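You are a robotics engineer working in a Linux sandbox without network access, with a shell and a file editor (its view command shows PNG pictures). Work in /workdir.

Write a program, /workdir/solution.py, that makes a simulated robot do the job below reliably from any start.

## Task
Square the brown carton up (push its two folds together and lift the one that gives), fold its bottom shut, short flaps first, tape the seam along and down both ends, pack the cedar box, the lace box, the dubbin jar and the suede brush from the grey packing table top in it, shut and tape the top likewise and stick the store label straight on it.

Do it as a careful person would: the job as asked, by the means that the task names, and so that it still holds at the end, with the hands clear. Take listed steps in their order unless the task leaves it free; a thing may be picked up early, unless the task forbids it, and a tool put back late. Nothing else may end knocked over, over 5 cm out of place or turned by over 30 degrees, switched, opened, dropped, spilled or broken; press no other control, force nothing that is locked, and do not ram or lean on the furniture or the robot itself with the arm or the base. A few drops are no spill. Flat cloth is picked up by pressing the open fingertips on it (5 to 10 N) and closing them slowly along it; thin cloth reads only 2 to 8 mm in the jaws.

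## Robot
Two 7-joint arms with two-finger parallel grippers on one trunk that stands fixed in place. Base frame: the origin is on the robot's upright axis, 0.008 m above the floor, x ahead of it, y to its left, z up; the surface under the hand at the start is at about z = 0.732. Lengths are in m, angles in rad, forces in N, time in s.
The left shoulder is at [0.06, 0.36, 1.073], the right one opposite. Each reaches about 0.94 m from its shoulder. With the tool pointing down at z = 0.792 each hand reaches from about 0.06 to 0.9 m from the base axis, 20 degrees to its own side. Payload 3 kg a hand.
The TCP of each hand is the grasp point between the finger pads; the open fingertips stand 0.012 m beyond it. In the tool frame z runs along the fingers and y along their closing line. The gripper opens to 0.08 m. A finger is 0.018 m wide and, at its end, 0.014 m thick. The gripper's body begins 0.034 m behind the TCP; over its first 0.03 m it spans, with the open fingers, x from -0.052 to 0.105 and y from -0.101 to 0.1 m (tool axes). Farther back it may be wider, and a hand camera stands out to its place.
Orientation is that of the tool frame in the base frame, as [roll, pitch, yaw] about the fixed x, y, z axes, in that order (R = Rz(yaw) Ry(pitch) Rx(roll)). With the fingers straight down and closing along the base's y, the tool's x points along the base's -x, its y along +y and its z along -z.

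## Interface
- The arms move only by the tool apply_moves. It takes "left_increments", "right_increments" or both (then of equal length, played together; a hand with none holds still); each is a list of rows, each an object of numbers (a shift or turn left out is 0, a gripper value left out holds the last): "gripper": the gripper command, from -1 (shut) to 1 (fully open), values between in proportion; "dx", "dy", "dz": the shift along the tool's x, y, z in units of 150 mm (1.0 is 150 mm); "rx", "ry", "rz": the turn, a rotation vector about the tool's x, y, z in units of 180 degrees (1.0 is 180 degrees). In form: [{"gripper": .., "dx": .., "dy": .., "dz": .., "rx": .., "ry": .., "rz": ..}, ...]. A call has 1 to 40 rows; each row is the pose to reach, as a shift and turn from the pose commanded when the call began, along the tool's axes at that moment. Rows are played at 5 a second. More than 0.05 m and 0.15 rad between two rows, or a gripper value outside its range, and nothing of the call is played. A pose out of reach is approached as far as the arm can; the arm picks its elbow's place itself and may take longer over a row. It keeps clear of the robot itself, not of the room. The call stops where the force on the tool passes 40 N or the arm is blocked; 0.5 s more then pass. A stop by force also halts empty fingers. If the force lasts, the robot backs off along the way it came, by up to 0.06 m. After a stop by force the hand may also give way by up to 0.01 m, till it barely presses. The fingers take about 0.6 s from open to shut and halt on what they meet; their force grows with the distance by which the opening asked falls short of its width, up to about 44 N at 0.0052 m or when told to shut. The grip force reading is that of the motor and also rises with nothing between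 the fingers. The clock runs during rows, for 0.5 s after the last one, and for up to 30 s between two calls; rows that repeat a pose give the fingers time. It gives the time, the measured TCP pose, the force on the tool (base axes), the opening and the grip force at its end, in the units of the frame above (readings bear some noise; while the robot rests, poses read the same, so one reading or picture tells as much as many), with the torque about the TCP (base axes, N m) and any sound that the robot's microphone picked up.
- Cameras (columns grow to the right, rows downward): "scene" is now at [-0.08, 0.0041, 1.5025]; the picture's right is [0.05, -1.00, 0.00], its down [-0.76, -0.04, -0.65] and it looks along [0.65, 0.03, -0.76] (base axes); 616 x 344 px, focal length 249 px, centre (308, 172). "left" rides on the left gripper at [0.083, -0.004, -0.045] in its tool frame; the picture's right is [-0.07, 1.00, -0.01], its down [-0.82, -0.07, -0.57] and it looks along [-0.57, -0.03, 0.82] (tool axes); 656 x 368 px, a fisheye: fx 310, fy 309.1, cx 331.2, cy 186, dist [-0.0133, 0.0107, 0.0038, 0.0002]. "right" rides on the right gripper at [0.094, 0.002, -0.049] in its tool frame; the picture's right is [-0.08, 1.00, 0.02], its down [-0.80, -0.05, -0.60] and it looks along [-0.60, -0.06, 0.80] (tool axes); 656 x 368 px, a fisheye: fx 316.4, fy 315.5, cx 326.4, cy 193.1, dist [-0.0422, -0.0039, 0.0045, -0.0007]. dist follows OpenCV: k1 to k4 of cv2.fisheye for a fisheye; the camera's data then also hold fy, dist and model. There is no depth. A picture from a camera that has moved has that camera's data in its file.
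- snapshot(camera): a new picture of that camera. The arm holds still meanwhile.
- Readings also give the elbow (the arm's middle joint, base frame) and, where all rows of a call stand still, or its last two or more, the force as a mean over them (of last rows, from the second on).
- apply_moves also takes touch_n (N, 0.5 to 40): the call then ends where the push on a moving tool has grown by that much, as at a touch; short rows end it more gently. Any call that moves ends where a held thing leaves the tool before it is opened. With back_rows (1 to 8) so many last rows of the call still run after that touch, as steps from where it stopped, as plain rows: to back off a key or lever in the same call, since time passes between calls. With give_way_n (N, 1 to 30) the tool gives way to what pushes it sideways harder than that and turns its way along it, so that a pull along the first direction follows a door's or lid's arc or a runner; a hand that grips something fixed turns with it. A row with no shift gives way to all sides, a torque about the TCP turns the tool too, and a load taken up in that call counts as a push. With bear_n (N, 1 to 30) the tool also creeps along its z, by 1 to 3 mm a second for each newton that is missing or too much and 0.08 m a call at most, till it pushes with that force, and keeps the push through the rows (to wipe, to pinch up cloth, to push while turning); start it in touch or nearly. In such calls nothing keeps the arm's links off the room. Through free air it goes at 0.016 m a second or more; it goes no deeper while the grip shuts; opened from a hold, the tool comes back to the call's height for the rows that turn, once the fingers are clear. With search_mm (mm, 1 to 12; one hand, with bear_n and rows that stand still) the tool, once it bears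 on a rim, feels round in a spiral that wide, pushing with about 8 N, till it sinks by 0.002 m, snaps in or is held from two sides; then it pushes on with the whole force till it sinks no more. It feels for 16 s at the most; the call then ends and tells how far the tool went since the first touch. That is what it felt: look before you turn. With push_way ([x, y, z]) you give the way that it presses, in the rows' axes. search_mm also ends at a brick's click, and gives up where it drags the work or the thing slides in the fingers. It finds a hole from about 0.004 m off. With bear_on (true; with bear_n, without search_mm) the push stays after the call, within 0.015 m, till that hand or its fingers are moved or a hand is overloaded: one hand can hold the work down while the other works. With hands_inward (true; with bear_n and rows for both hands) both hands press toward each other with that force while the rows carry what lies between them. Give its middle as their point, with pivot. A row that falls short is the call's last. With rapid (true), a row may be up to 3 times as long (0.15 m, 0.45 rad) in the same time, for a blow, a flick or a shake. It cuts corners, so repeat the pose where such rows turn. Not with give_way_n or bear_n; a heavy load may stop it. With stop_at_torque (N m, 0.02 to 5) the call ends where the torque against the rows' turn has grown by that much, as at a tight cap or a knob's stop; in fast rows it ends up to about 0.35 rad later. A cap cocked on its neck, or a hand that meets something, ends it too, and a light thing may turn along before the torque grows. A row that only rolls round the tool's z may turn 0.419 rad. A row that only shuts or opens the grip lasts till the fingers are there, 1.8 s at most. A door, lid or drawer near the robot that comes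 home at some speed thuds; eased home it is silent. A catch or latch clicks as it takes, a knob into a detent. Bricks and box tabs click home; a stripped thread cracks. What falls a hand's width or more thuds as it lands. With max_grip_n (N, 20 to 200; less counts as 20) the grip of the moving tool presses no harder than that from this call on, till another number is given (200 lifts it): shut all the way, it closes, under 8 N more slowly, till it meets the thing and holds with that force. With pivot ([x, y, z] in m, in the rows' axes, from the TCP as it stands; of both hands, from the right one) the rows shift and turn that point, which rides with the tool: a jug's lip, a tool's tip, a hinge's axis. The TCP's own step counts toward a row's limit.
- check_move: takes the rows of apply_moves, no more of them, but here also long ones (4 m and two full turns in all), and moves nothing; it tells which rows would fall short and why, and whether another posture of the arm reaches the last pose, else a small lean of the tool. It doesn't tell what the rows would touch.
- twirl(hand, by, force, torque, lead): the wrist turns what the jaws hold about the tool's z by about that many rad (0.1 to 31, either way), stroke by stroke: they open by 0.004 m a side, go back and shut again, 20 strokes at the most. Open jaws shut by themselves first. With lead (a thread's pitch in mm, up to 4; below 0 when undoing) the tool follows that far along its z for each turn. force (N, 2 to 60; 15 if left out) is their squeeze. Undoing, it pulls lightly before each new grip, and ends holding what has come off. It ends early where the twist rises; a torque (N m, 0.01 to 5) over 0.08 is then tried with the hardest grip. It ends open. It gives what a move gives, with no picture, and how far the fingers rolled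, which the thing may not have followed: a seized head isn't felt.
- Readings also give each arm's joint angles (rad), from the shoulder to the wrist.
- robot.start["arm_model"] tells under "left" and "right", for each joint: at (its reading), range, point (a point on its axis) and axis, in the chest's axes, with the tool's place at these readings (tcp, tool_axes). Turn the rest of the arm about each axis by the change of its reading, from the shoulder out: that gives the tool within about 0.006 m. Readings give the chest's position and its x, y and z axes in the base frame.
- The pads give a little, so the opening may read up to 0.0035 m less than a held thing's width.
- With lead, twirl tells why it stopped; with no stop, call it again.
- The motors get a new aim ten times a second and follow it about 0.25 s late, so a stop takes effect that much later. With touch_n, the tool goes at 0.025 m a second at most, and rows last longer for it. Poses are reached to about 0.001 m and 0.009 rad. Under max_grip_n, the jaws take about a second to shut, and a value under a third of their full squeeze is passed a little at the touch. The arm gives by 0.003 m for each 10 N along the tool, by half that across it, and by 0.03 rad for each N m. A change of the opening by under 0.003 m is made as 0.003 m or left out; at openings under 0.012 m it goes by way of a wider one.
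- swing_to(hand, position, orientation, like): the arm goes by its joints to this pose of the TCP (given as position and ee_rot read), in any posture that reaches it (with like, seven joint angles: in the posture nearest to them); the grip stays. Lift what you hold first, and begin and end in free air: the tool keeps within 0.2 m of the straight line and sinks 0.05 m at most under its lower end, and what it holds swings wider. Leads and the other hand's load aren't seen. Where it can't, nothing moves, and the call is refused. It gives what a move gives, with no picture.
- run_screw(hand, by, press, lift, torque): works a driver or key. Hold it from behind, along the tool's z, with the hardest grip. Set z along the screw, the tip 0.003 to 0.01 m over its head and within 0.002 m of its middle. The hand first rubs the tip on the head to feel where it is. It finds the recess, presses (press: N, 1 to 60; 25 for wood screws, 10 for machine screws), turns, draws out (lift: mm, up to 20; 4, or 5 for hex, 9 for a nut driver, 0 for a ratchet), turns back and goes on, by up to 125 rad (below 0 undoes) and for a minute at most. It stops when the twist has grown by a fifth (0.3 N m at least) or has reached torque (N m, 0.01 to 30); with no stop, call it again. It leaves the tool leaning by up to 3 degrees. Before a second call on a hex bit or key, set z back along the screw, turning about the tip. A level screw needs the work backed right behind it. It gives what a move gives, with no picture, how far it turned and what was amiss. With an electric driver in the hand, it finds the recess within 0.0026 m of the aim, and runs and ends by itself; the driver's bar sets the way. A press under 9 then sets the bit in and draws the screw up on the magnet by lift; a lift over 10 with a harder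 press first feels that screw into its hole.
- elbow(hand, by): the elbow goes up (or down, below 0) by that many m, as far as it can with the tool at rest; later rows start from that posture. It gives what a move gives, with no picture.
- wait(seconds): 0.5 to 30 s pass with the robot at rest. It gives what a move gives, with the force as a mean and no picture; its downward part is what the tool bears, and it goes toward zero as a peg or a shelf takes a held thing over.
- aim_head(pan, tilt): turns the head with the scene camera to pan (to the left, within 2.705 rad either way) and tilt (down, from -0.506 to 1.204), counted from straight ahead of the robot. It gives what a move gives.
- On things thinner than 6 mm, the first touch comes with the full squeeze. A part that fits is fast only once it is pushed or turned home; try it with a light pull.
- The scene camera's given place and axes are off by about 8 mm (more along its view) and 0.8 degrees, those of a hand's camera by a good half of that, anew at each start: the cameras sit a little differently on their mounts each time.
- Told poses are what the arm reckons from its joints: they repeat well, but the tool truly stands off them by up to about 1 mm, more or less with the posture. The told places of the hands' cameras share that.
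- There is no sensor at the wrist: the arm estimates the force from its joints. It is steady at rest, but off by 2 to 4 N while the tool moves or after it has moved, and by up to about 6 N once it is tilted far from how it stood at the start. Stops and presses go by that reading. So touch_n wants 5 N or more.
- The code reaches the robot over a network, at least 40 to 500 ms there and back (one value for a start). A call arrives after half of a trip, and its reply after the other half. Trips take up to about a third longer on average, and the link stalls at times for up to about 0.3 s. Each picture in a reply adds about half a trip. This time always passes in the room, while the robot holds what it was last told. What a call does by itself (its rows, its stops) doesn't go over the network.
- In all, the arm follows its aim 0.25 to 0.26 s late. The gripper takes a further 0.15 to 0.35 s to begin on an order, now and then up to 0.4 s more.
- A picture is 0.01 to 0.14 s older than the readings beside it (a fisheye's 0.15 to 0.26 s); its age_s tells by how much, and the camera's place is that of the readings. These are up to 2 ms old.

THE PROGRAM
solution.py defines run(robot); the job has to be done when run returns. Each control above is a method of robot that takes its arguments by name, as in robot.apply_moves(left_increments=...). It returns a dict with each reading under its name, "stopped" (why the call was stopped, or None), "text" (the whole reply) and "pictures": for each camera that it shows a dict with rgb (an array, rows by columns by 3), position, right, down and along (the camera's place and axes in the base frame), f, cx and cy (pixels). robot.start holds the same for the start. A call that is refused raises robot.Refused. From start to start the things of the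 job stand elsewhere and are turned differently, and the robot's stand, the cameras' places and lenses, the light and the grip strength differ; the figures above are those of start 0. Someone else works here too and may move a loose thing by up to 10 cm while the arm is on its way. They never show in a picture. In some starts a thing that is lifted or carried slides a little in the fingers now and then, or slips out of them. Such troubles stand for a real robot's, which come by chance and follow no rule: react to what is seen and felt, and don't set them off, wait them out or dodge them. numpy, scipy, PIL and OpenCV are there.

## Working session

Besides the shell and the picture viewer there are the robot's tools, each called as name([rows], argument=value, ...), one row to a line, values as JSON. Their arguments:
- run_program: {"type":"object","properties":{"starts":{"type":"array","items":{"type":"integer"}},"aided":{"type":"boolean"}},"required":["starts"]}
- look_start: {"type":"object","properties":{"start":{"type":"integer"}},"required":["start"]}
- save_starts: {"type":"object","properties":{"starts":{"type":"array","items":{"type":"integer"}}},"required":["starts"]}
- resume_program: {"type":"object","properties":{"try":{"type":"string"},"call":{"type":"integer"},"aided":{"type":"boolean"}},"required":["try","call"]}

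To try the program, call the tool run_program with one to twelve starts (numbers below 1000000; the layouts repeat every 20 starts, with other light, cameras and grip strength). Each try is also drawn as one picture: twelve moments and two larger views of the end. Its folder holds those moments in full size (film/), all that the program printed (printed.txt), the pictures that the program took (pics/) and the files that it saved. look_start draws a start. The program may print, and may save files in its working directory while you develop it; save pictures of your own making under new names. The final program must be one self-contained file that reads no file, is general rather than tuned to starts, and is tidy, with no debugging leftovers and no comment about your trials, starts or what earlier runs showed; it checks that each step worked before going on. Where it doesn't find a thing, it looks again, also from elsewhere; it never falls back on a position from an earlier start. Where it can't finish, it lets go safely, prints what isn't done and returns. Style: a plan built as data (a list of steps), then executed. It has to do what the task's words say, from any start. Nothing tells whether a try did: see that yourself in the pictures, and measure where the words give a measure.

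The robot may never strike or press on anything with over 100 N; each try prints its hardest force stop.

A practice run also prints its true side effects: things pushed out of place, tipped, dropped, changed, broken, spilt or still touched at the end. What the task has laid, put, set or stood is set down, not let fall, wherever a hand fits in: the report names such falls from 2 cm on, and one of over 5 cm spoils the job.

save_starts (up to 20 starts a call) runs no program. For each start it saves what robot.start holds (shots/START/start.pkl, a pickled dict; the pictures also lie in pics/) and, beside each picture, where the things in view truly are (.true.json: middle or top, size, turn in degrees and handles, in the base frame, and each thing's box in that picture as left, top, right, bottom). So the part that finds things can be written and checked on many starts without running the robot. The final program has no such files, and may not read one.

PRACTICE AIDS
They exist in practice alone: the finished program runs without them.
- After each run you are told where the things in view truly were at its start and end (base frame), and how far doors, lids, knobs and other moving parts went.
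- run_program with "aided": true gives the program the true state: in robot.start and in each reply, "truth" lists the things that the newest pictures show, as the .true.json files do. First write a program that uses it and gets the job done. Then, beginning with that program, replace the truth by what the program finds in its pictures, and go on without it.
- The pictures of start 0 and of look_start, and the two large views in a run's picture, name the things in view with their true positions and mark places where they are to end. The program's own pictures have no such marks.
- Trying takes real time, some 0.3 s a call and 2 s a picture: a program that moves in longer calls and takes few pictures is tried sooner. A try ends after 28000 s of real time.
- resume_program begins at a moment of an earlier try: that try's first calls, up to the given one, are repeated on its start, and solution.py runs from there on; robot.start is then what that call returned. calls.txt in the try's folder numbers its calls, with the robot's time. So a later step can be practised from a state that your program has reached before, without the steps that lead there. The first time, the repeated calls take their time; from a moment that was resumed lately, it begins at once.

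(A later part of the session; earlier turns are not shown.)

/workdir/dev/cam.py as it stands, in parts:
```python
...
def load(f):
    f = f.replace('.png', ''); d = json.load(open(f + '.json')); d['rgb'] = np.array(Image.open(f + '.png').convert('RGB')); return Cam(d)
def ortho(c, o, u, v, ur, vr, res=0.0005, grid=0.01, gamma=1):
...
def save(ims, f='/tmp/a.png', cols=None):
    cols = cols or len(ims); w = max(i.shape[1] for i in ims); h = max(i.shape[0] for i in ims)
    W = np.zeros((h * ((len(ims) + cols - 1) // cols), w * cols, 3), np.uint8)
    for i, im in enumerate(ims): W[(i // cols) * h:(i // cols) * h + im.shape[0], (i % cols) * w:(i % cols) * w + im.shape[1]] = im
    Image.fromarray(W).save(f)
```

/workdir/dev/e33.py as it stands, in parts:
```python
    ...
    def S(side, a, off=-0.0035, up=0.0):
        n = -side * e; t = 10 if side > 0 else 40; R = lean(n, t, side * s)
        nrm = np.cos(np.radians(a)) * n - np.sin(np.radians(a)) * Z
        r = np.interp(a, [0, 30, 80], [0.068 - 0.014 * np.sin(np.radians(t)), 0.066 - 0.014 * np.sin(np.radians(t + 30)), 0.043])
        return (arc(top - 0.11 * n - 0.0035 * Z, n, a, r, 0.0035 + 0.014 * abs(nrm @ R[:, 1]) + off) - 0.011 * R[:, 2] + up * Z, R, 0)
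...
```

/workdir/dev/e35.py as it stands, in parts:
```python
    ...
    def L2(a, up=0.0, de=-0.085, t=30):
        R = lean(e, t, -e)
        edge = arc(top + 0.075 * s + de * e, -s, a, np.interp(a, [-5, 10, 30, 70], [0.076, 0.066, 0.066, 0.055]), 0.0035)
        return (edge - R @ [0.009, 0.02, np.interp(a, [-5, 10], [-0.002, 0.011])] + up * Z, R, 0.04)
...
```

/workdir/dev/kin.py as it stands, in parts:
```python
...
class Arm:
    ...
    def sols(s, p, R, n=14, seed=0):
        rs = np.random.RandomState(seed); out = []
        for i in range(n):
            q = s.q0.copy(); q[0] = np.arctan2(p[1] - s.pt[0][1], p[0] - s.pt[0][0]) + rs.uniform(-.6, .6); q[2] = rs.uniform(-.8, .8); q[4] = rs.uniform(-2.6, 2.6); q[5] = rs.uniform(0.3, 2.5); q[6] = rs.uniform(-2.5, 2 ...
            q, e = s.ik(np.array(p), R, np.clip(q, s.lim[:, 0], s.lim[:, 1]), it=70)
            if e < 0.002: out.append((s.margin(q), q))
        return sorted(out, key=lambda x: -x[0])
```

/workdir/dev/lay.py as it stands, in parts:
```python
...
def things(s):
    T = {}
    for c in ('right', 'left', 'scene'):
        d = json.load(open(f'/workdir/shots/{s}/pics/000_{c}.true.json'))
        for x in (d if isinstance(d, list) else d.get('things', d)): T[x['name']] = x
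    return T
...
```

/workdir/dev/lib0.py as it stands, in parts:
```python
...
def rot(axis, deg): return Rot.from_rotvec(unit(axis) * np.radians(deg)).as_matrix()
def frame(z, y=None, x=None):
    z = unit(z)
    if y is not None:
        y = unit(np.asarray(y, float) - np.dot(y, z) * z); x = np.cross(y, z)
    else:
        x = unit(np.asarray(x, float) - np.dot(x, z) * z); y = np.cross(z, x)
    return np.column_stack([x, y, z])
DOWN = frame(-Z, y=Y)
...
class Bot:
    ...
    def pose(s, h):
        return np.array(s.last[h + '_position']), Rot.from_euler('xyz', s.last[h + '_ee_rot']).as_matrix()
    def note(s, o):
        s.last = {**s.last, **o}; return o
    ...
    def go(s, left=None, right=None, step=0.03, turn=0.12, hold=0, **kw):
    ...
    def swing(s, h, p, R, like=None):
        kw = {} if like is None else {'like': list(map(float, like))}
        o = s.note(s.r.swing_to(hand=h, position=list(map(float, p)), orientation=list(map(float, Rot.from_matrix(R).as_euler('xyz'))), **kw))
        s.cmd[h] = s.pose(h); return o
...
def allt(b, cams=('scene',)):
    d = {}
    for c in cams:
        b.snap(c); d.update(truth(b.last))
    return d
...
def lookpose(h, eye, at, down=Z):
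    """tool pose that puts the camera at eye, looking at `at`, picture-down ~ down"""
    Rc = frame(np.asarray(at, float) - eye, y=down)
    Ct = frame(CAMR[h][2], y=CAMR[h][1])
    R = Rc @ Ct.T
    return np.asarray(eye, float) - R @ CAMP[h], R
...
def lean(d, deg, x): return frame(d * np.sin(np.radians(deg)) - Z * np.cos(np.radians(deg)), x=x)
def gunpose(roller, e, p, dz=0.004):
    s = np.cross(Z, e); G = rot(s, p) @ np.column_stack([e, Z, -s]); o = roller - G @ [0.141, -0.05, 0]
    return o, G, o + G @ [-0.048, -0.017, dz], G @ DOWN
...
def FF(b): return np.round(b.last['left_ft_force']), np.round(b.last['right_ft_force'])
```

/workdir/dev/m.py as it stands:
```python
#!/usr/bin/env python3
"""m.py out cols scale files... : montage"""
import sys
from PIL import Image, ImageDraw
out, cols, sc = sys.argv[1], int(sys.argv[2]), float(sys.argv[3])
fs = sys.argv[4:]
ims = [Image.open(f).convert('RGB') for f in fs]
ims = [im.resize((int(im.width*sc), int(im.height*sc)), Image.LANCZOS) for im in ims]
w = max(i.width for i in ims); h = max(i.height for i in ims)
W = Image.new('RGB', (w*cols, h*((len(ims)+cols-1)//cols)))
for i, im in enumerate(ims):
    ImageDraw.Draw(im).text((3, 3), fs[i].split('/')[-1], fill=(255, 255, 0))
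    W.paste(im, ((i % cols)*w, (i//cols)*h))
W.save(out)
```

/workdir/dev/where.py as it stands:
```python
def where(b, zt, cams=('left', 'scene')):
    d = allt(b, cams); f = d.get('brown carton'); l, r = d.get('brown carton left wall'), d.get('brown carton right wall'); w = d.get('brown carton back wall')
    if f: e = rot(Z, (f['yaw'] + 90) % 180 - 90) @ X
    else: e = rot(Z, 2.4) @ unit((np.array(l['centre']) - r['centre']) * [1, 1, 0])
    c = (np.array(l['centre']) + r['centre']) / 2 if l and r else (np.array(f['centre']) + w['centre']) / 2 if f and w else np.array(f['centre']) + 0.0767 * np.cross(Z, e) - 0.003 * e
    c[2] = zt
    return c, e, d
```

View /tmp/a.png

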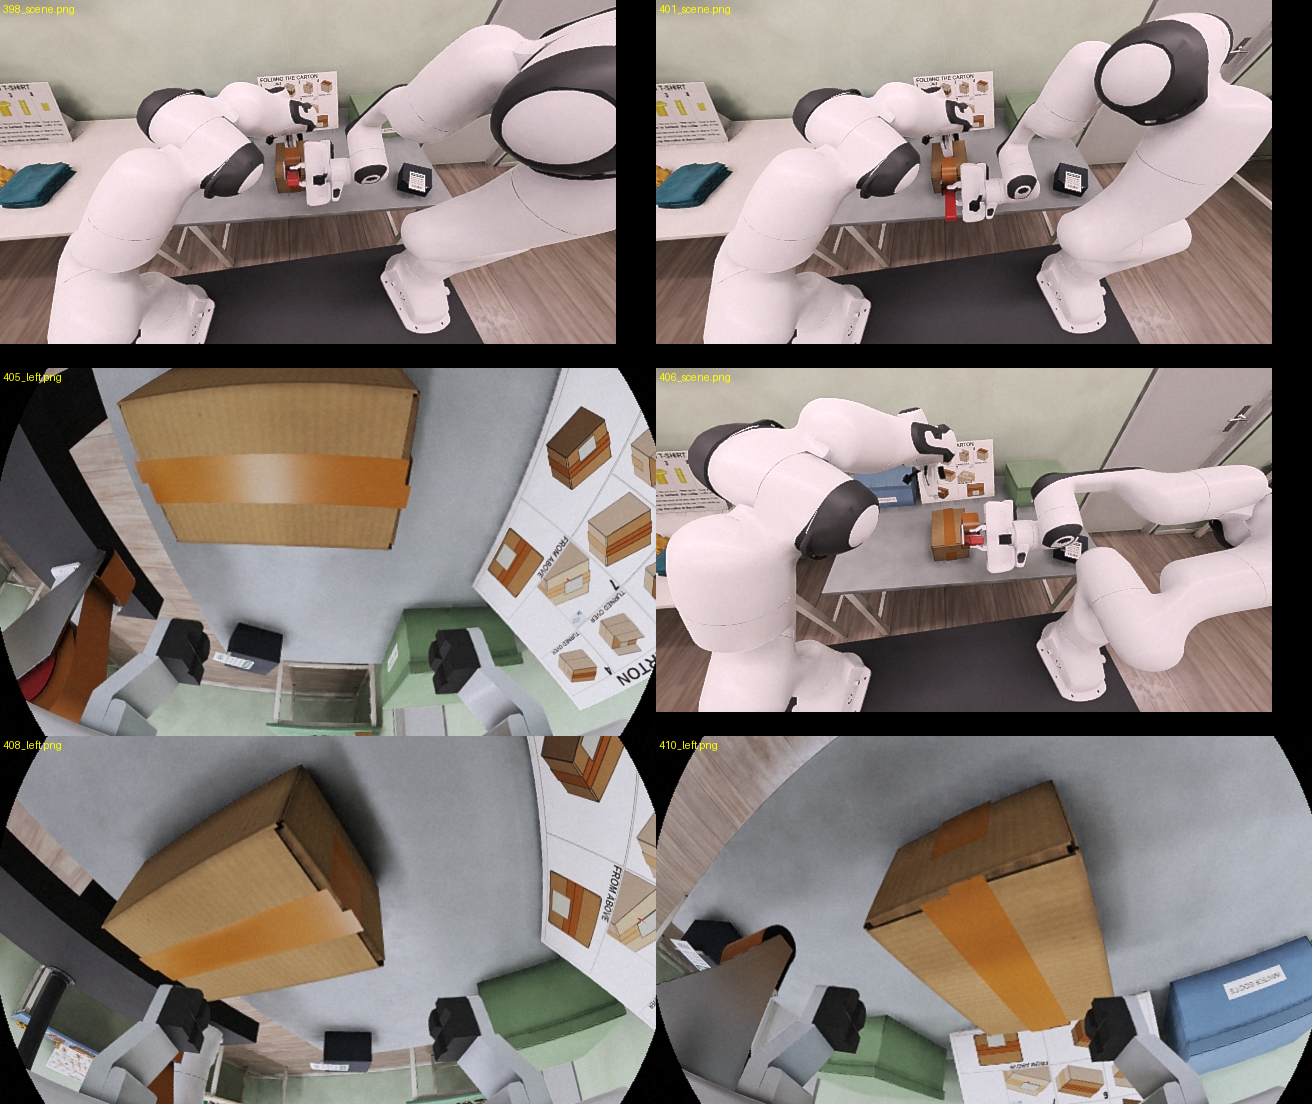

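```bash
cd /workdir && mkdir -p data/060 && cp runs/060_start14/pics/4[01]* data/060/ && cd dev && python3 -c "
from cam import *; from lib0 import *
e=rot(Z,-3)@X; s=np.cross(Z,e); c=np.array([0.565,-0.028,0.737])
a=ortho(load('../data/060/408_left'),c+0.1135*e,s,Z,(-.09,.09),(-.01,.12),res=0.0003)
b=ortho(load('../data/060/410_left'),c-0.1135*e,-s,Z,(-.09,.09),(-.01,.12),res=0.0003)
save([a,b])"
```

```text
(no output)
```

View /tmp/a.png

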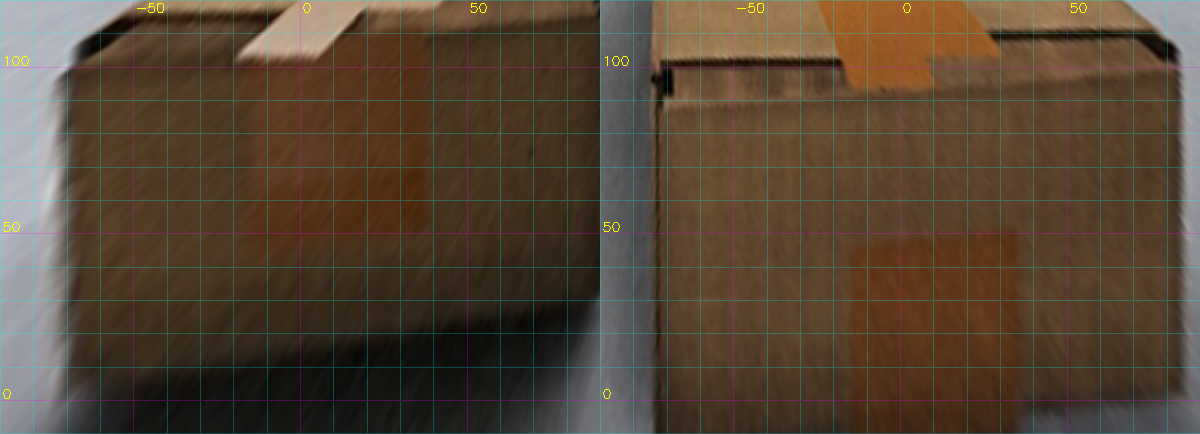

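```bash
cd /workdir/dev
cat > e36.py <<'EOF'
def run(robot):
    b = Bot(robot); zt = 0.737
    e = rot(Z, -3) @ X; s = np.cross(Z, e); top = np.array([0.565, -0.028, zt + 0.106]); r = 0.0125; W = 0.1135
    def fl(cams=('scene',)):
        d = allt(b, cams); return f" {d.get('brown carton', {}).get('centre')} {d.get('brown carton', {}).get('yaw')} F {FF(b)[0]} {FF(b)[1]} {b.last['right_gripper_width']}"
    def G(x, z, p=88): return (*gunpose(top + x * e + z * Z, e, p)[2:], 0)
    def roller():
        p, R = b.pose('right'); return p + R @ DOWN.T @ np.array([0.189, -0.033, -0.004]) - top
    b.cmd['right'] = G(-W + 0.004, r - 0.007, 40)[:2]
    b.go(right=[G(-W - 0.008, r - 0.007, 40), G(-W - r - 0.005, -0.002, 38), G(-W - r - 0.005, -0.005, 35)], step=0.005, hold=1); print('out', *FF(b), roller())
    b.go(right=[G(-W - r + 0.006, -0.005, 35)], step=0.003, hold=1); print('in', *FF(b), roller(), fl())
    b.go(right=[G(-W - r + 0.006, -0.05, 35)], step=0.008, hold=1); print('down', *FF(b), roller(), fl())
    b.go(right=[G(-W - r - 0.02, -0.05, 35), G(-W - r - 0.02, 0.05, 45)], step=0.015)
    q, Rs = b.cmd['left']
    b.go(left=[(q + 0.05 * Z, Rs, 0.08), (q + 0.15 * Z + 0.15 * s, Rs, 0.08)]); b.cmd['left'] = b.pose('left')
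    Gr = rot(Z, -44); R = Gr @ DOWN; p = np.array([0.55, -0.37, 0.766]) + Gr @ [-0.048, -0.017, 0.004]
    b.go(right=[G(0.05, 0.06, 60), (p + 0.2 * Z, R, 0), (p + 0.02 * Z, R, 0)]); b.go(right=[(p, R, 0)], step=0.002, hold=2); print(*FF(b)); b.go(right=[(p, R, 0.06)], hold=3); b.go(right=[(p + 0.2 * Z, R, 0.08)])
    q, Q = lookpose('left', np.array([0.36, 0.05, 0.97]), [0.48, -0.03, 0.82], down=Z); b.swing('left', q, Q); b.note(robot.wait(seconds=0.5)); d = allt(b, ('left', 'scene'))
    b.swing('left', [0.5, 0.3, 1.05], DOWN); print(d['red tape gun']); l = d['store label']; print(l)
    lx = rot(Z, l['yaw']) @ X; c = np.array(l['centre'])
    for k in (np.cross(Z, lx), -lx):
        k = k if k @ [-1, -1, 0] > 0 else -k
        b.go(right=[(c + 0.1 * Z, lean(k, 0, k), 0.08)], hold=1); d = allt(b, ('right',))
    print([k for k in d])
EOF
cat lib0.py where.py e36.py > ../solution.py
```

```text
(no output)
```

resume_program(try="060_start14", call=352, aided=true)

```text
start 14: the program ran to its end; ended at 610 s after 20 calls; force stops 0; side effects: none; picture: runs/061_start14/film.png
truly, at the start (base frame, m): brown carton middle [0.674, 0.004, 0.739], turned -76.0 degrees; cedar box middle [0.731, 0.35, 0.755], turned 171.0 degrees; brown carton inside top [0.631, -0.007, 0.815], turned -76.0 degrees; lace box middle [0.765, 0.243, 0.75], turned 123.0 degrees; dubbin jar middle [0.424, 0.099, 0.759], turned -125.0 degrees; suede brush middle [0.583, 0.23, 0.753], turned -171.0 degrees; store label middle [0.383, -0.528, 0.812], turned -118.0 degrees; brown carton back bottom flap middle [0.624, -0.163, 0.748], turned to 0.0 degrees (shut 90.0, open 0.0); red tape gun middle [0.55, -0.37, 0.766], turned -44.0 degrees; brown carton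 back wall middle [0.71, -0.142, 0.748], turned to 178.0 degrees (shut 90.0, open 0.0); brown carton left bottom flap middle [0.583, 0.017, 0.745], turned to 0.0 degrees (shut 90.0, open 0.0); brown carton left wall middle [0.666, 0.038, 0.745], turned to 2.0 degrees (shut 90.0, open 0.0); brown carton front bottom flap middle [0.588, -0.018, 0.739], turned to 0.0 degrees (shut 90.0, open 0.0); brown carton left top flap middle [0.748, 0.058, 0.745], turned to 0.0 degrees (shut 90.0, open 0.0); brown carton back top flap middle [0.797, -0.12, 0.748], turned to 0.0 degrees (shut 90.0, open 0.0); brown carton front top flap middle [0.76, 0.025, 0.739], turned to 0.0 degrees (shut 90.0, open 0.0)
truly, at the end (base frame, m): brown carton middle [0.566, -0.105, 0.789], turned 177.0 degrees; store label middle [0.383, -0.528, 0.812], turned -118.0 degrees; label feeder middle [0.417, -0.546, 0.774], turned -118.0 degrees; red tape gun middle [0.551, -0.37, 0.766], turned -44.0 degrees; brown carton back top flap middle [0.565, 0.011, 0.84], turned to 90.3 degrees (shut 90.0, open 0.0); brown carton back wall middle [0.567, 0.049, 0.789], turned to 92.4 degrees (shut 90.0, open 0.0); brown carton right top flap middle [0.493, -0.023, 0.836], turned to 90.0 degrees (shut 90.0, open 0.0); brown carton right wall middle [0.455, -0.023, 0.789], turned to 87.6 degrees (shut 90.0, open 0.0); brown carton front top flap middle [0.567, -0.067, 0.84], turned to 90.3 degrees (shut 90.0, open 0.0)
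truly, parts that move: brown carton back bottom flap turns from 90 (shut) to 0 (open) degrees: 0 at the start, 0 to 0 on the way, 0 at the end; brown carton back wall turns from 90 (shut) to 0 (open) degrees: 178 at the start, 92.4 to 178 on the way, 92.4 at the end; brown carton left bottom flap turns from 90 (shut) to 0 (open) degrees: 0 at the start, 0 to 89.7 on the way, 89.7 at the end; brown carton left wall turns from 90 (shut) to 0 (open) degrees: 2 at the start, 2 to 87.6 on the way, 87.6 at the end; brown carton front bottom flap turns from 90 (shut) to 0 (open) degrees: 0 at the start, 0 to 90 on the way, 90 at the end; brown carton left top flap turns from 90 (shut) to 0 (open) degrees: 0 at the start, 0 to 90 on the way, 90 at the end; brown carton back top flap turns from 90 (shut) to 0 (open) degrees: 0 at the start, -58.1 to 90.3 on the way, 90.3 at the end; brown carton front top flap turns from 90 (shut) to 0 (open) degrees: 0 at the start, 0 to 90.3 on the way, 90.3 at the end
out [-5.  2. 14.] [ 1.  0. -1.] [-0.131   0.0075 -0.0045]
in [ 1.  2. 13.] [-5. -1. -2.] [-0.1242  0.0075 -0.0083]  [0.566, -0.105, 0.789] 177.0 F [ 1.  2. 13.] [-5. -1. -2.] 0.022
down [ 1.  2. 13.] [-4. -0. -0.] [-0.1239  0.0076 -0.0522]  [0.566, -0.105, 0.789] 177.0 F [ 1.  2. 13.] [-4. -0. -0.] 0.022
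[-0.  1. -0.] [-1. -1. -2.]
{'name': 'red tape gun', 'centre': [0.551, -0.37, 0.766], 'size': [0.307, 0.125, 0.058], 'yaw': -44.0, 'tilt': 0, 'foot_top_z': [0.737, 0.795], 'handles': [[0.472, -0.318, 0.766]]}
{'name': 'store label', 'centre': [0.383, -0.528, 0.812], 'size': [0.06, 0.09, 0.0], 'yaw': -118.0, 'tilt': 0, 'foot_top_z': [0.811, 0.813]}
['brown carton', 'store label', 'label feeder', 'red tape gun', 'brown carton back top flap', 'brown carton back wall', 'brown carton right top flap', 'brown carton right wall', 'brown carton front top flap']
```

```bash
cd /workdir && mkdir -p data/061 && cp $(ls runs/061_start14/pics/* | tail -8) data/061/; tail -1 runs/061_start14/calls.txt; python3 dev/m.py /tmp/a.png 2 1 $(ls runs/061_start14/pics/*.png | tail -4)
```

```text
372 610.1 s snapshot
```

View /tmp/a.png

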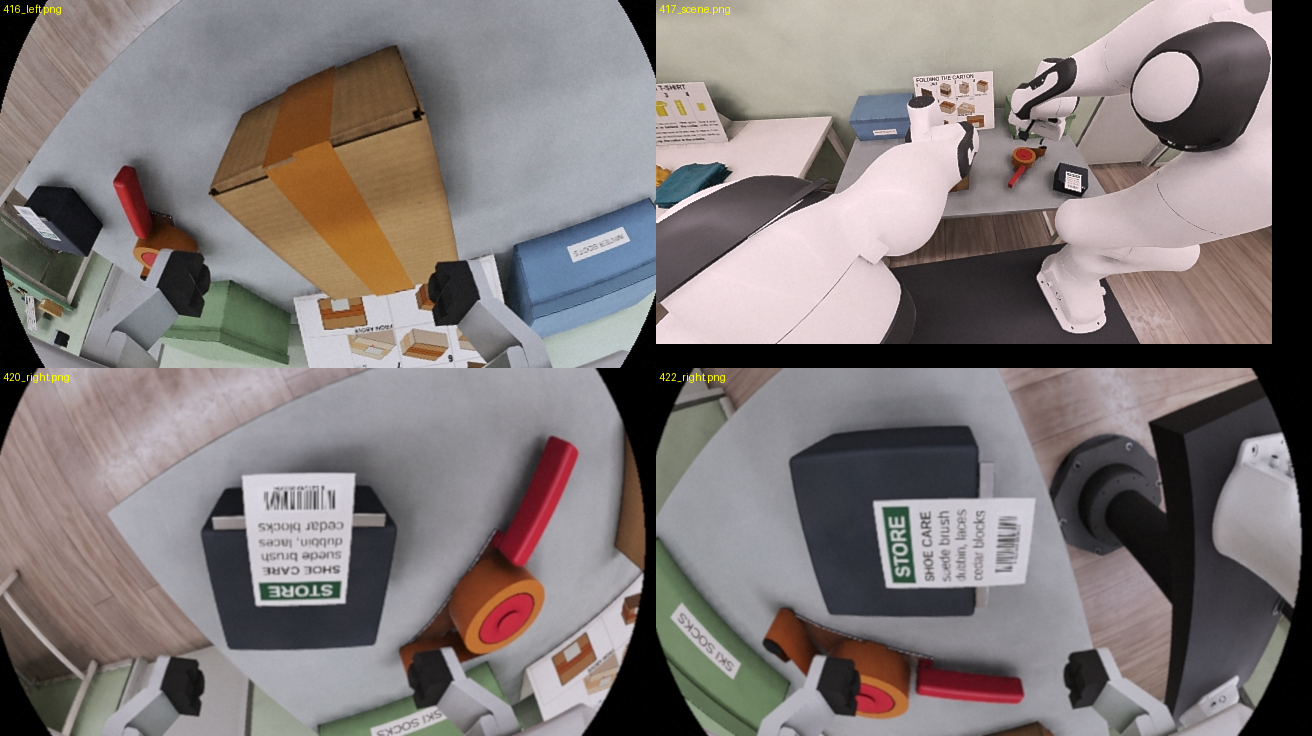

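```bash
cd /workdir/dev
cat > k6.py <<'EOF'
from kin import *; from lay import *; from col import *
A = Arm('right')
print(A.pt.round(3), A.tcp, A.lim)
for k in range(20):
    T = things(k); l = T.get('store label'); 
    if not l: print(k, 'none'); continue
    c = np.array(l['centre']); o = rot(Z, l['yaw'] - 90) @ X; p = c + 0.036 * o; out = []
    for az, ph in ((0, 35), (0, 50), (0, 65), (-45, 35), (45, 35), (-90, 35), (90, 35)):
        d = rot(Z, az) @ -o; z = d * np.cos(np.radians(ph)) - Z * np.sin(np.radians(ph)); best = []
        for sg in (1, -1):
            R = frame(z, y=sg * Z); S = A.sols(p, R, n=5); best.append(f'{S[0][0]:.2f}' if S else ' -- ')
        out.append('/'.join(best))
    g = T['red tape gun']; print(k, p[:2].round(2), round(l['yaw'] + 90), ' '.join(out), 'gun', np.round(g['centre'][:2], 2), g['yaw'])
EOF
time python3 k6.py
```

```text
[[ 0.06  -0.36   1.073]
 [ 0.06  -0.36   1.073]
 [ 0.048 -0.366  1.389]
 [ 0.115 -0.318  1.392]
 [ 0.411 -0.104  1.248]
 [ 0.411 -0.104  1.248]
 [ 0.482 -0.052  1.141]] [ 0.4823 -0.0523  1.0413] [[-2.8623  2.8623]
 [-1.7279  1.7279]
 [-2.8623  2.8623]
 [ 0.1047  3.0369]
 [-2.8623  2.8623]
 [-0.576   3.1241]
 [-3.6477  2.0769]]
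0 [ 0.47 -0.37] -7  -- / --  0.20/ --  0.48/0.47 0.39/0.37 0.33/0.34 0.67/0.66 0.58/0.36 gun [ 0.56 -0.22] -9.0
1 [ 0.64 -0.4 ] 28 0.66/0.58 0.90/0.46 0.89/0.61 0.16/0.18 1.07/0.42 0.93/0.93 0.82/0.22 gun [ 0.68 -0.18] -5.0
2 [ 0.38 -0.53] -7 0.15/0.15 0.26/0.27 0.40/0.23 0.15/ --  0.32/0.25 0.35/0.35 0.63/0.37 gun [ 0.41 -0.33] -23.0
3 [ 0.64 -0.26] 14 0.06/0.07 0.50/0.54 0.63/0.48 0.85/0.85 0.87/0.01 1.07/1.07 1.02/0.31 gun [ 0.64 -0.1 ] 24.0
4 [ 0.45 -0.47] -14  -- / --  0.17/0.25 0.47/0.12 0.45/0.32 0.34/0.26 0.61/0.60 0.62/0.41 gun [ 0.55 -0.29] 2.0
5 [ 0.41 -0.56] -10 0.26/0.25 0.34/0.25 0.47/0.32 0.27/0.23 0.42/0.34 0.46/0.46 0.75/0.35 gun [ 0.5  -0.42] 13.0
6 [ 0.61 -0.42] 44 0.79/0.05 0.80/0.54 0.81/0.69 0.00/0.02 1.06/0.32 0.76/0.75 0.82/0.43 gun [ 0.7  -0.15] -33.0
7 [ 0.66 -0.46] -2 0.11/0.09 0.55/0.53 0.69/0.53 0.84/0.87 0.97/0.50 1.02/1.02 0.93/0.28 gun [ 0.63 -0.32] 35.0
8 [ 0.49 -0.35] -11 0.05/ --  0.30/0.34 0.54/0.53 0.45/0.45 0.36/0.37 0.78/0.76 0.58/0.38 gun [ 0.57 -0.19] -13.0
9 [ 0.44 -0.51] -31  -- / --  0.22/ --  0.48/0.46 0.39/0.38 0.31/0.32 0.69/0.68 0.54/0.37 gun [ 0.52 -0.35] -29.0
10 [ 0.54 -0.54] -7 0.12/0.07 0.41/0.43 0.66/0.32 0.58/0.57 0.68/0.05 0.81/0.80 1.05/0.31 gun [ 0.68 -0.38] -14.0
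11 [ 0.49 -0.36] -26 0.35/0.32 0.46/0.42 0.55/0.50 0.54/0.54 0.23/0.21 0.89/0.85 0.49/0.40 gun [ 0.55 -0.21] -17.0
12 [ 0.83 -0.4 ] 17 0.75/0.49 0.81/0.64 0.84/0.85 0.83/0.81 0.72/0.38 0.68/0.68  -- / --  gun [ 0.78 -0.24] 31.0
13 [ 0.61 -0.37] 17 0.27/0.19 0.57/0.42 0.71/0.46 0.51/0.51 0.83/ --  0.90/0.89 1.02/0.28 gun [ 0.51 -0.21] 14.0
14 [ 0.35 -0.51] -28  -- / --   -- / --  0.26/ --  0.37/0.18 0.14/0.14 0.41/0.41 0.40/0.35 gun [ 0.55 -0.37] -44.0
15 [ 0.47 -0.43] -5  -- / --  0.20/0.28 0.52/0.39 0.36/0.34 0.40/0.29 0.62/0.61 0.69/0.40 gun [ 0.53 -0.26] 5.0
16 [ 0.58 -0.48] 47 0.77/ --  0.77/0.63 0.76/0.66 0.18/0.10 1.08/0.30 0.59/0.59 0.85/0.54 gun [ 0.64 -0.22] -6.0
17 [ 0.58 -0.42] 40 0.69/0.38 0.71/0.00 0.72/0.60  -- / --  1.00/0.38 0.68/0.66 0.92/0.45 gun [ 0.54 -0.2 ] 4.0
18 [ 0.7  -0.23] 47 0.88/0.48 1.07/0.46 1.02/0.78 0.18/0.20 0.92/0.33 1.04/1.03 0.51/0.03 gun [0.62 0.02] -8.0
19 [ 0.42 -0.54] -7 0.22/0.22 0.30/0.22 0.48/0.32 0.29/0.26 0.44/0.36 0.48/0.49 0.77/0.37 gun [ 0.47 -0.36] -14.0
real	0m21.054s
user	0m20.656s
sys	0m0.137s
```

```bash
cd /workdir/dev && python3 -c "
from cam import *; from lib0 import *
o=rot(Z,152)@X; w=np.cross(Z,o); c=np.array([0.383,-0.528,0.812])
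save([ortho(load('../data/061/%d_right'%k),c,o,w,(-.11,.06),(-.075,.075),res=0.0003) for k in (420,422)])"
cat > e37.py <<'EOF'
def run(robot):
    b = Bot(robot); zt = 0.737
    o = rot(Z, 152) @ X; c = np.array([0.383, -0.528, 0.812]); w = np.cross(Z, o)
    def lab(): d = allt(b, ('right',)); return d.get('store label'), FF(b)[1], b.last['right_gripper_width']
    R = lean(-o, 22, w); y = R[:, 1] * np.sign(R[:, 1] @ o)
    def P(x, z, g): return (c + x * o + z * Z + y * g / 2 - 0.011 * R[:, 2], R, g)     # inner tip edge of the upper finger
    b.go(right=[P(0.04, 0.05, 0.024)]); b.go(right=[P(0.033, 0.003, 0.024)], step=0.008, hold=2); print(lab(), b.last['right_joint angles'])
    for g in (0.016, 0.012, 0.006, 0):
        b.go(right=[P(0.031, 0.003, g)], hold=3); print(g, lab())
    b.go(right=[P(0.035, 0.03, 0)], step=0.004, hold=1); print(lab())
    b.go(right=[P(0.035, 0.07, 0)], step=0.006, hold=1); print(lab())
    b.go(right=[P(0.035, 0.13, 0)], step=0.01, hold=1); print(lab())
EOF
cat lib0.py where.py e37.py > ../solution.py
```

```text
(no output)
```

View /tmp/a.png

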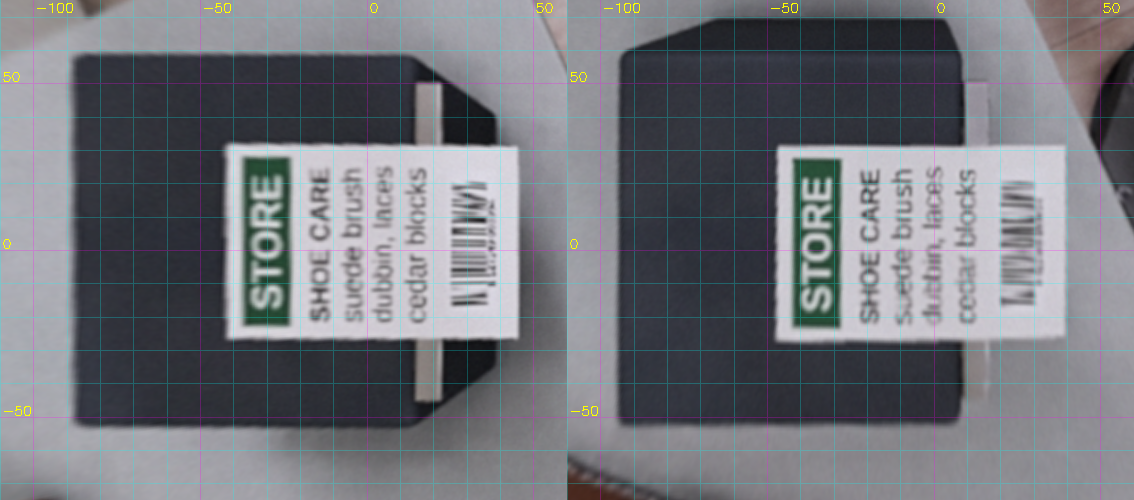

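resume_program(try="061_start14", call=372, aided=true)

```text
start 14: the program ran to its end; ended at 628 s after 17 calls; force stops 0; side effects: none; picture: runs/062_start14/film.png
truly, at the start (base frame, m): brown carton middle [0.674, 0.004, 0.739], turned -76.0 degrees; cedar box middle [0.731, 0.35, 0.755], turned 171.0 degrees; brown carton inside top [0.631, -0.007, 0.815], turned -76.0 degrees; lace box middle [0.765, 0.243, 0.75], turned 123.0 degrees; dubbin jar middle [0.424, 0.099, 0.759], turned -125.0 degrees; suede brush middle [0.583, 0.23, 0.753], turned -171.0 degrees; store label middle [0.383, -0.528, 0.812], turned -118.0 degrees; brown carton back bottom flap middle [0.624, -0.163, 0.748], turned to 0.0 degrees (shut 90.0, open 0.0); red tape gun middle [0.55, -0.37, 0.766], turned -44.0 degrees; brown carton back wall middle [0.71, -0.142, 0.748], turned to 178.0 degrees (shut 90.0, open 0.0); brown carton left bottom flap middle [0.583, 0.017, 0.745], turned to 0.0 degrees (shut 90.0, open 0.0); brown carton left wall middle [0.666, 0.038, 0.745], turned to 2.0 degrees (shut 90.0, open 0.0); brown carton front bottom flap middle [0.588, -0.018, 0.739], turned to 0.0 degrees (shut 90.0, open 0.0); brown carton left top flap middle [0.748, 0.058, 0.745], turned to 0.0 degrees (shut 90.0, open 0.0); brown carton back top flap middle [0.797, -0.12, 0.748], turned to 0.0 degrees (shut 90.0, open 0.0); brown carton front top flap middle [0.76, 0.025, 0.739], turned to 0.0 degrees (shut 90.0, open 0.0)
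truly, at the end (base frame, m): brown carton middle [0.566, -0.105, 0.789], turned 177.0 degrees; store label middle [0.397, -0.534, 0.812], turned -118.0 degrees; label feeder middle [0.417, -0.546, 0.774], turned -118.0 degrees; red tape gun middle [0.551, -0.37, 0.766], turned -44.0 degrees; brown carton back top flap middle [0.565, 0.011, 0.84], turned to 90.3 degrees (shut 90.0, open 0.0); brown carton back wall middle [0.567, 0.049, 0.789], turned to 92.4 degrees (shut 90.0, open 0.0); brown carton right top flap middle [0.493, -0.023, 0.836], turned to 90.0 degrees (shut 90.0, open 0.0); brown carton right wall middle [0.455, -0.023, 0.789], turned to 87.6 degrees (shut 90.0, open 0.0); brown carton left top flap middle [0.64, -0.033, 0.836], turned to 90.0 degrees (shut 90.0, open 0.0); brown carton front top flap middle [0.567, -0.067, 0.84], turned to 90.3 degrees (shut 90.0, open 0.0)
truly, parts that move: brown carton back bottom flap turns from 90 (shut) to 0 (open) degrees: 0 at the start, 0 to 0 on the way, 0 at the end; brown carton back wall turns from 90 (shut) to 0 (open) degrees: 178 at the start, 92.4 to 178 on the way, 92.4 at the end; brown carton left bottom flap turns from 90 (shut) to 0 (open) degrees: 0 at the start, 0 to 0 on the way, 0 at the end; brown carton left wall turns from 90 (shut) to 0 (open) degrees: 2 at the start, 2 to 87.6 on the way, 87.6 at the end; brown carton front bottom flap turns from 90 (shut) to 0 (open) degrees: 0 at the start, 0 to 0 on the way, 0 at the end; brown carton left top flap turns from 90 (shut) to 0 (open) degrees: 0 at the start, 0 to 90 on the way, 90 at the end; brown carton back top flap turns from 90 (shut) to 0 (open) degrees: 0 at the start, 0 to 90.3 on the way, 90.3 at the end; brown carton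 front top flap turns from 90 (shut) to 0 (open) degrees: 0 at the start, 0 to 90.3 on the way, 90.3 at the end
({'name': 'store label', 'centre': [0.383, -0.528, 0.812], 'size': [0.06, 0.09, 0.0], 'yaw': -118.0, 'tilt': 0, 'foot_top_z': [0.811, 0.813]}, array([-1., -0., -1.]), 0.0236) [-1.866, -0.482, 1.815, 2.869, 2.229, 0.34, -3.231]
0.016 ({'name': 'store label', 'centre': [0.383, -0.528, 0.812], 'size': [0.06, 0.09, 0.0], 'yaw': -118.0, 'tilt': 0, 'foot_top_z': [0.811, 0.813]}, array([-2.,  1., -0.]), 0.0155)
0.012 ({'name': 'store label', 'centre': [0.383, -0.528, 0.812], 'size': [0.06, 0.09, 0.0], 'yaw': -118.0, 'tilt': 0, 'foot_top_z': [0.812, 0.813]}, array([-8.,  2.,  1.]), 0.0121)
0.006 ({'name': 'store label', 'centre': [0.397, -0.534, 0.812], 'size': [0.06, 0.09, 0.0], 'yaw': -118.0, 'tilt': 0, 'foot_top_z': [0.812, 0.812]}, array([-3.,  1.,  0.]), 0.0065)
0 ({'name': 'store label', 'centre': [0.397, -0.534, 0.812], 'size': [0.06, 0.09, 0.0], 'yaw': -118.0, 'tilt': 0, 'foot_top_z': [0.812, 0.812]}, array([-1.,  0., -0.]), 0.0)
({'name': 'store label', 'centre': [0.397, -0.534, 0.812], 'size': [0.06, 0.09, 0.0], 'yaw': -118.0, 'tilt': 0, 'foot_top_z': [0.812, 0.812]}, array([-2., -1., -1.]), 0.0)
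({'name': 'store label', 'centre': [0.397, -0.534, 0.812], 'size': [0.06, 0.09, 0.0], 'yaw': -118.0, 'tilt': 0, 'foot_top_z': [0.812, 0.812]}, array([-2., -0., -0.]), 0.0)
  !! right stopped  err [ 0.001  -0.0011 -0.0284] 0.004 
({'name': 'store label', 'centre': [0.397, -0.534, 0.812], 'size': [0.06, 0.09, 0.0], 'yaw': -118.0, 'tilt': 0, 'foot_top_z': [0.812, 0.812]}, array([-1., -0., -2.]), 0.0)
```

```bash
cd /workdir && python3 dev/m.py /tmp/b.png 3 0.75 $(ls runs/062_start14/pics/*right.png | tail -8)
```

```text
(no output)
```

View /tmp/b.png

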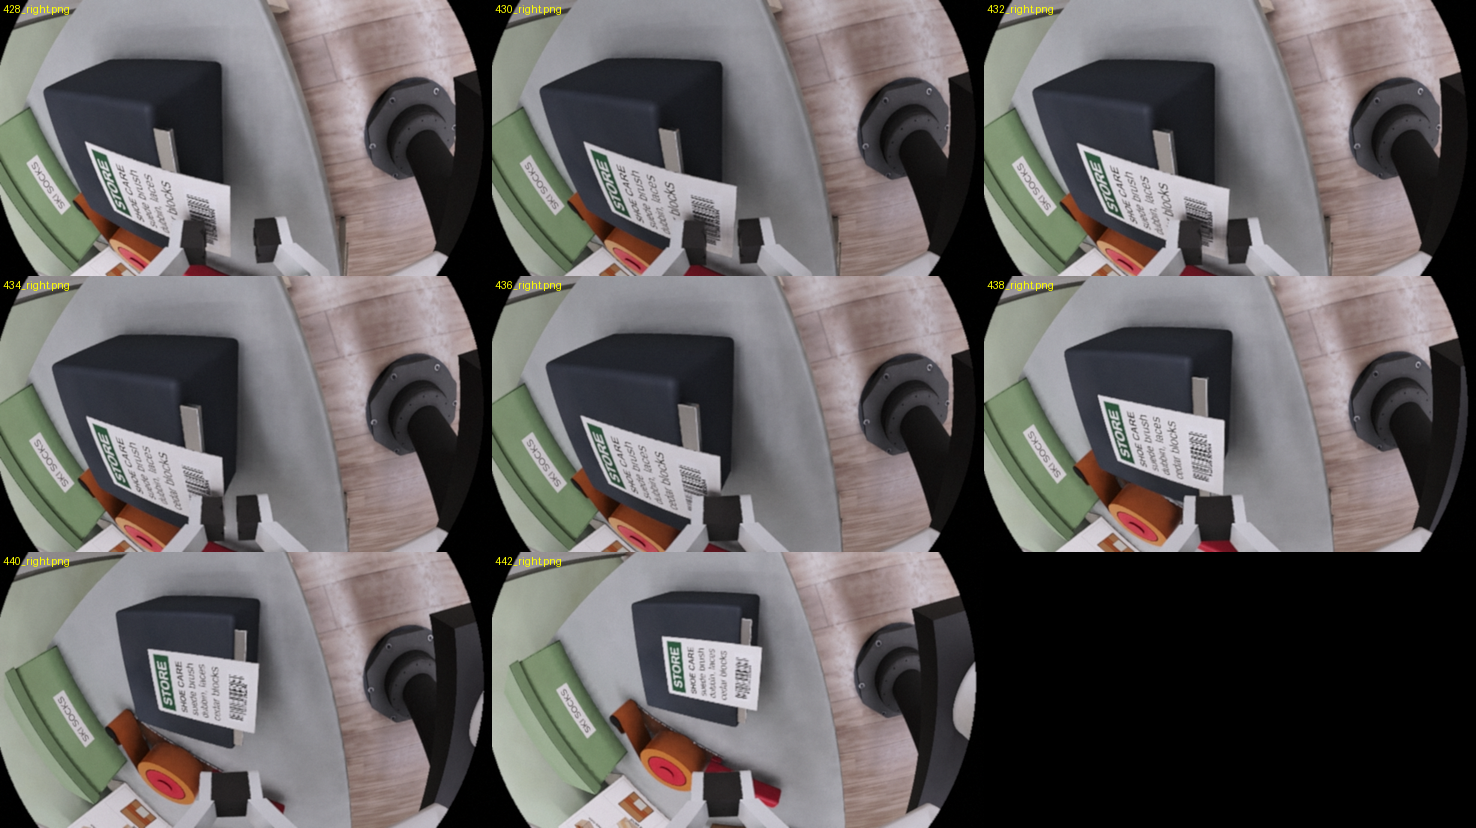

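```bash
cd /workdir/dev
cat > e37.py <<'EOF'
def run(robot):
    b = Bot(robot); zt = 0.737
    o = rot(Z, 152) @ X; c = np.array([0.383, -0.528, 0.812]); w = np.cross(Z, o)
    def lab():
        d = allt(b, ('right',)).get('store label'); return (np.array([o, w, Z]) @ (d['centre'] - c)).round(3), d['yaw'], d['tilt'], d['size'], d['foot_top_z'], FF(b)[1], b.last['right_gripper_width']
    R = lean(-w, 57, o); y = R[:, 1] * np.sign(R[2, 1])
    def P(x, z, g): return (c + 0.0355 * o + x * w + z * Z + y * g / 2, R, g)     # pad centre of the lower finger
    b.go(right=[(c + 0.15 * Z + 0.1 * X, b.cmd['right'][1], 0.03)])
    b.swing('right', *P(0.08, 0.06, 0.02)[:2]); print(b.last['right_joint angles'])
    b.go(right=[P(0.06, 0.003, 0.02)], step=0.01); b.go(right=[P(0.045, -0.003, 0.02), P(0.03, -0.003, 0.02)], step=0.004, hold=2); print(lab(), b.last['right_joint angles'])
    for z, g in ((0.003, 0.02), (0.008, 0.02), (0.016, 0.02), (0.028, 0.014), (0.033, 0)):
        b.go(right=[P(0.03 - 0.06 + np.sqrt(0.06 ** 2 - z * z), z, g)], step=0.003, hold=3); print(z, g, lab())
    b.go(right=[P(0.02, 0.07, 0)], step=0.006, hold=1); print(lab())
    b.go(right=[P(0.02, 0.13, 0)], step=0.01, hold=1); print(lab())
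EOF
cat lib0.py where.py e37.py > ../solution.py
```

```text
(no output)
```

resume_program(try="061_start14", call=372, aided=true)

```text
start 14: the program ran to its end; ended at 632 s after 19 calls; force stops 0; side effects: kit label is still touched; picture: runs/063_start14/film.png
truly, at the start (base frame, m): brown carton middle [0.674, 0.004, 0.739], turned -76.0 degrees; cedar box middle [0.731, 0.35, 0.755], turned 171.0 degrees; brown carton inside top [0.631, -0.007, 0.815], turned -76.0 degrees; lace box middle [0.765, 0.243, 0.75], turned 123.0 degrees; dubbin jar middle [0.424, 0.099, 0.759], turned -125.0 degrees; suede brush middle [0.583, 0.23, 0.753], turned -171.0 degrees; store label middle [0.383, -0.528, 0.812], turned -118.0 degrees; brown carton back bottom flap middle [0.624, -0.163, 0.748], turned to 0.0 degrees (shut 90.0, open 0.0); red tape gun middle [0.55, -0.37, 0.766], turned -44.0 degrees; brown carton back wall middle [0.71, -0.142, 0.748], turned to 178.0 degrees (shut 90.0, open 0.0); brown carton left bottom flap middle [0.583, 0.017, 0.745], turned to 0.0 degrees (shut 90.0, open 0.0); brown carton left wall middle [0.666, 0.038, 0.745], turned to 2.0 degrees (shut 90.0, open 0.0); brown carton front bottom flap middle [0.588, -0.018, 0.739], turned to 0.0 degrees (shut 90.0, open 0.0); brown carton left top flap middle [0.748, 0.058, 0.745], turned to 0.0 degrees (shut 90.0, open 0.0); brown carton back top flap middle [0.797, -0.12, 0.748], turned to 0.0 degrees (shut 90.0, open 0.0); brown carton front top flap middle [0.76, 0.025, 0.739], turned to 0.0 degrees (shut 90.0, open 0.0)
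truly, at the end (base frame, m): brown carton middle [0.566, -0.105, 0.789], turned 177.0 degrees; store label middle [0.387, -0.527, 0.921], turned -122.0 degrees; label feeder middle [0.416, -0.543, 0.774], turned -121.0 degrees; red tape gun middle [0.551, -0.37, 0.766], turned -44.0 degrees; brown carton back top flap middle [0.565, 0.011, 0.84], turned to 90.3 degrees (shut 90.0, open 0.0); brown carton back wall middle [0.567, 0.049, 0.789], turned to 92.4 degrees (shut 90.0, open 0.0); brown carton right top flap middle [0.493, -0.023, 0.836], turned to 90.0 degrees (shut 90.0, open 0.0); brown carton right wall middle [0.455, -0.023, 0.789], turned to 87.6 degrees (shut 90.0, open 0.0); brown carton front top flap middle [0.567, -0.067, 0.84], turned to 90.3 degrees (shut 90.0, open 0.0)
truly, parts that move: brown carton back bottom flap turns from 90 (shut) to 0 (open) degrees: 0 at the start, 0 to 0 on the way, 0 at the end; brown carton back wall turns from 90 (shut) to 0 (open) degrees: 178 at the start, 92.4 to 178 on the way, 92.4 at the end; brown carton left bottom flap turns from 90 (shut) to 0 (open) degrees: 0 at the start, 0 to 0 on the way, 0 at the end; brown carton left wall turns from 90 (shut) to 0 (open) degrees: 2 at the start, 2 to 2 on the way, 2 at the end; brown carton front bottom flap turns from 90 (shut) to 0 (open) degrees: 0 at the start, 0 to 0 on the way, 0 at the end; brown carton left top flap turns from 90 (shut) to 0 (open) degrees: 0 at the start, 0 to 0 on the way, 0 at the end; brown carton back top flap turns from 90 (shut) to 0 (open) degrees: 0 at the start, 0 to 90.3 on the way, 90.3 at the end; brown carton front top flap turns from 90 (shut) to 0 (open) degrees: 0 at the start, 0 to 90.3 on the way, 90.3 at the end
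[-0.668, 0.143, -0.412, 2.573, 0.855, 1.312, -1.227]
(array([0., 0., 0.]), -118.0, 0, [0.06, 0.09, 0.0], [0.811, 0.813], array([-2., -1.,  1.]), 0.0201) [-0.614, 0.297, -0.314, 2.606, 1.061, 1.185, -1.365]
0.003 0.02 (array([0.   , 0.   , 0.002]), -118.0, 0, [0.06, 0.09, 0.0], [0.812, 0.815], array([0., 1., 1.]), 0.0201)
0.008 0.02 (array([-0.001, -0.   ,  0.005]), -118.0, 0, [0.06, 0.09, 0.0], [0.812, 0.821], array([-0.,  1.,  2.]), 0.0201)
0.016 0.02 (array([-0.003, -0.001,  0.01 ]), -118.0, 0, [0.06, 0.09, 0.0], [0.812, 0.831], array([-1.,  0.,  0.]), 0.0201)
0.028 0.014 (array([-0.005, -0.001,  0.017]), -118.0, 21, [0.06, 0.09, 0.0], [0.812, 0.846], array([-0., -0.,  2.]), 0.0143)
0.033 0 (array([-0.005, -0.006,  0.016]), -121.0, 31, [0.06, 0.09, 0.0], [0.811, 0.844], array([0., 1., 3.]), 0.0)
(array([-0.003, -0.003,  0.049]), -122.0, 38, [0.06, 0.09, 0.0], [0.841, 0.882], array([0., 0., 2.]), 0.0)
(array([-0.003, -0.003,  0.109]), -122.0, 38, [0.06, 0.09, 0.0], [0.9, 0.942], array([ 0., -0.,  0.]), 0.0)
```

```bash
cd /workdir && python3 dev/m.py /tmp/b.png 3 0.75 $(ls runs/063_start14/pics/*right.png | tail -8)
```

```text
(no output)
```

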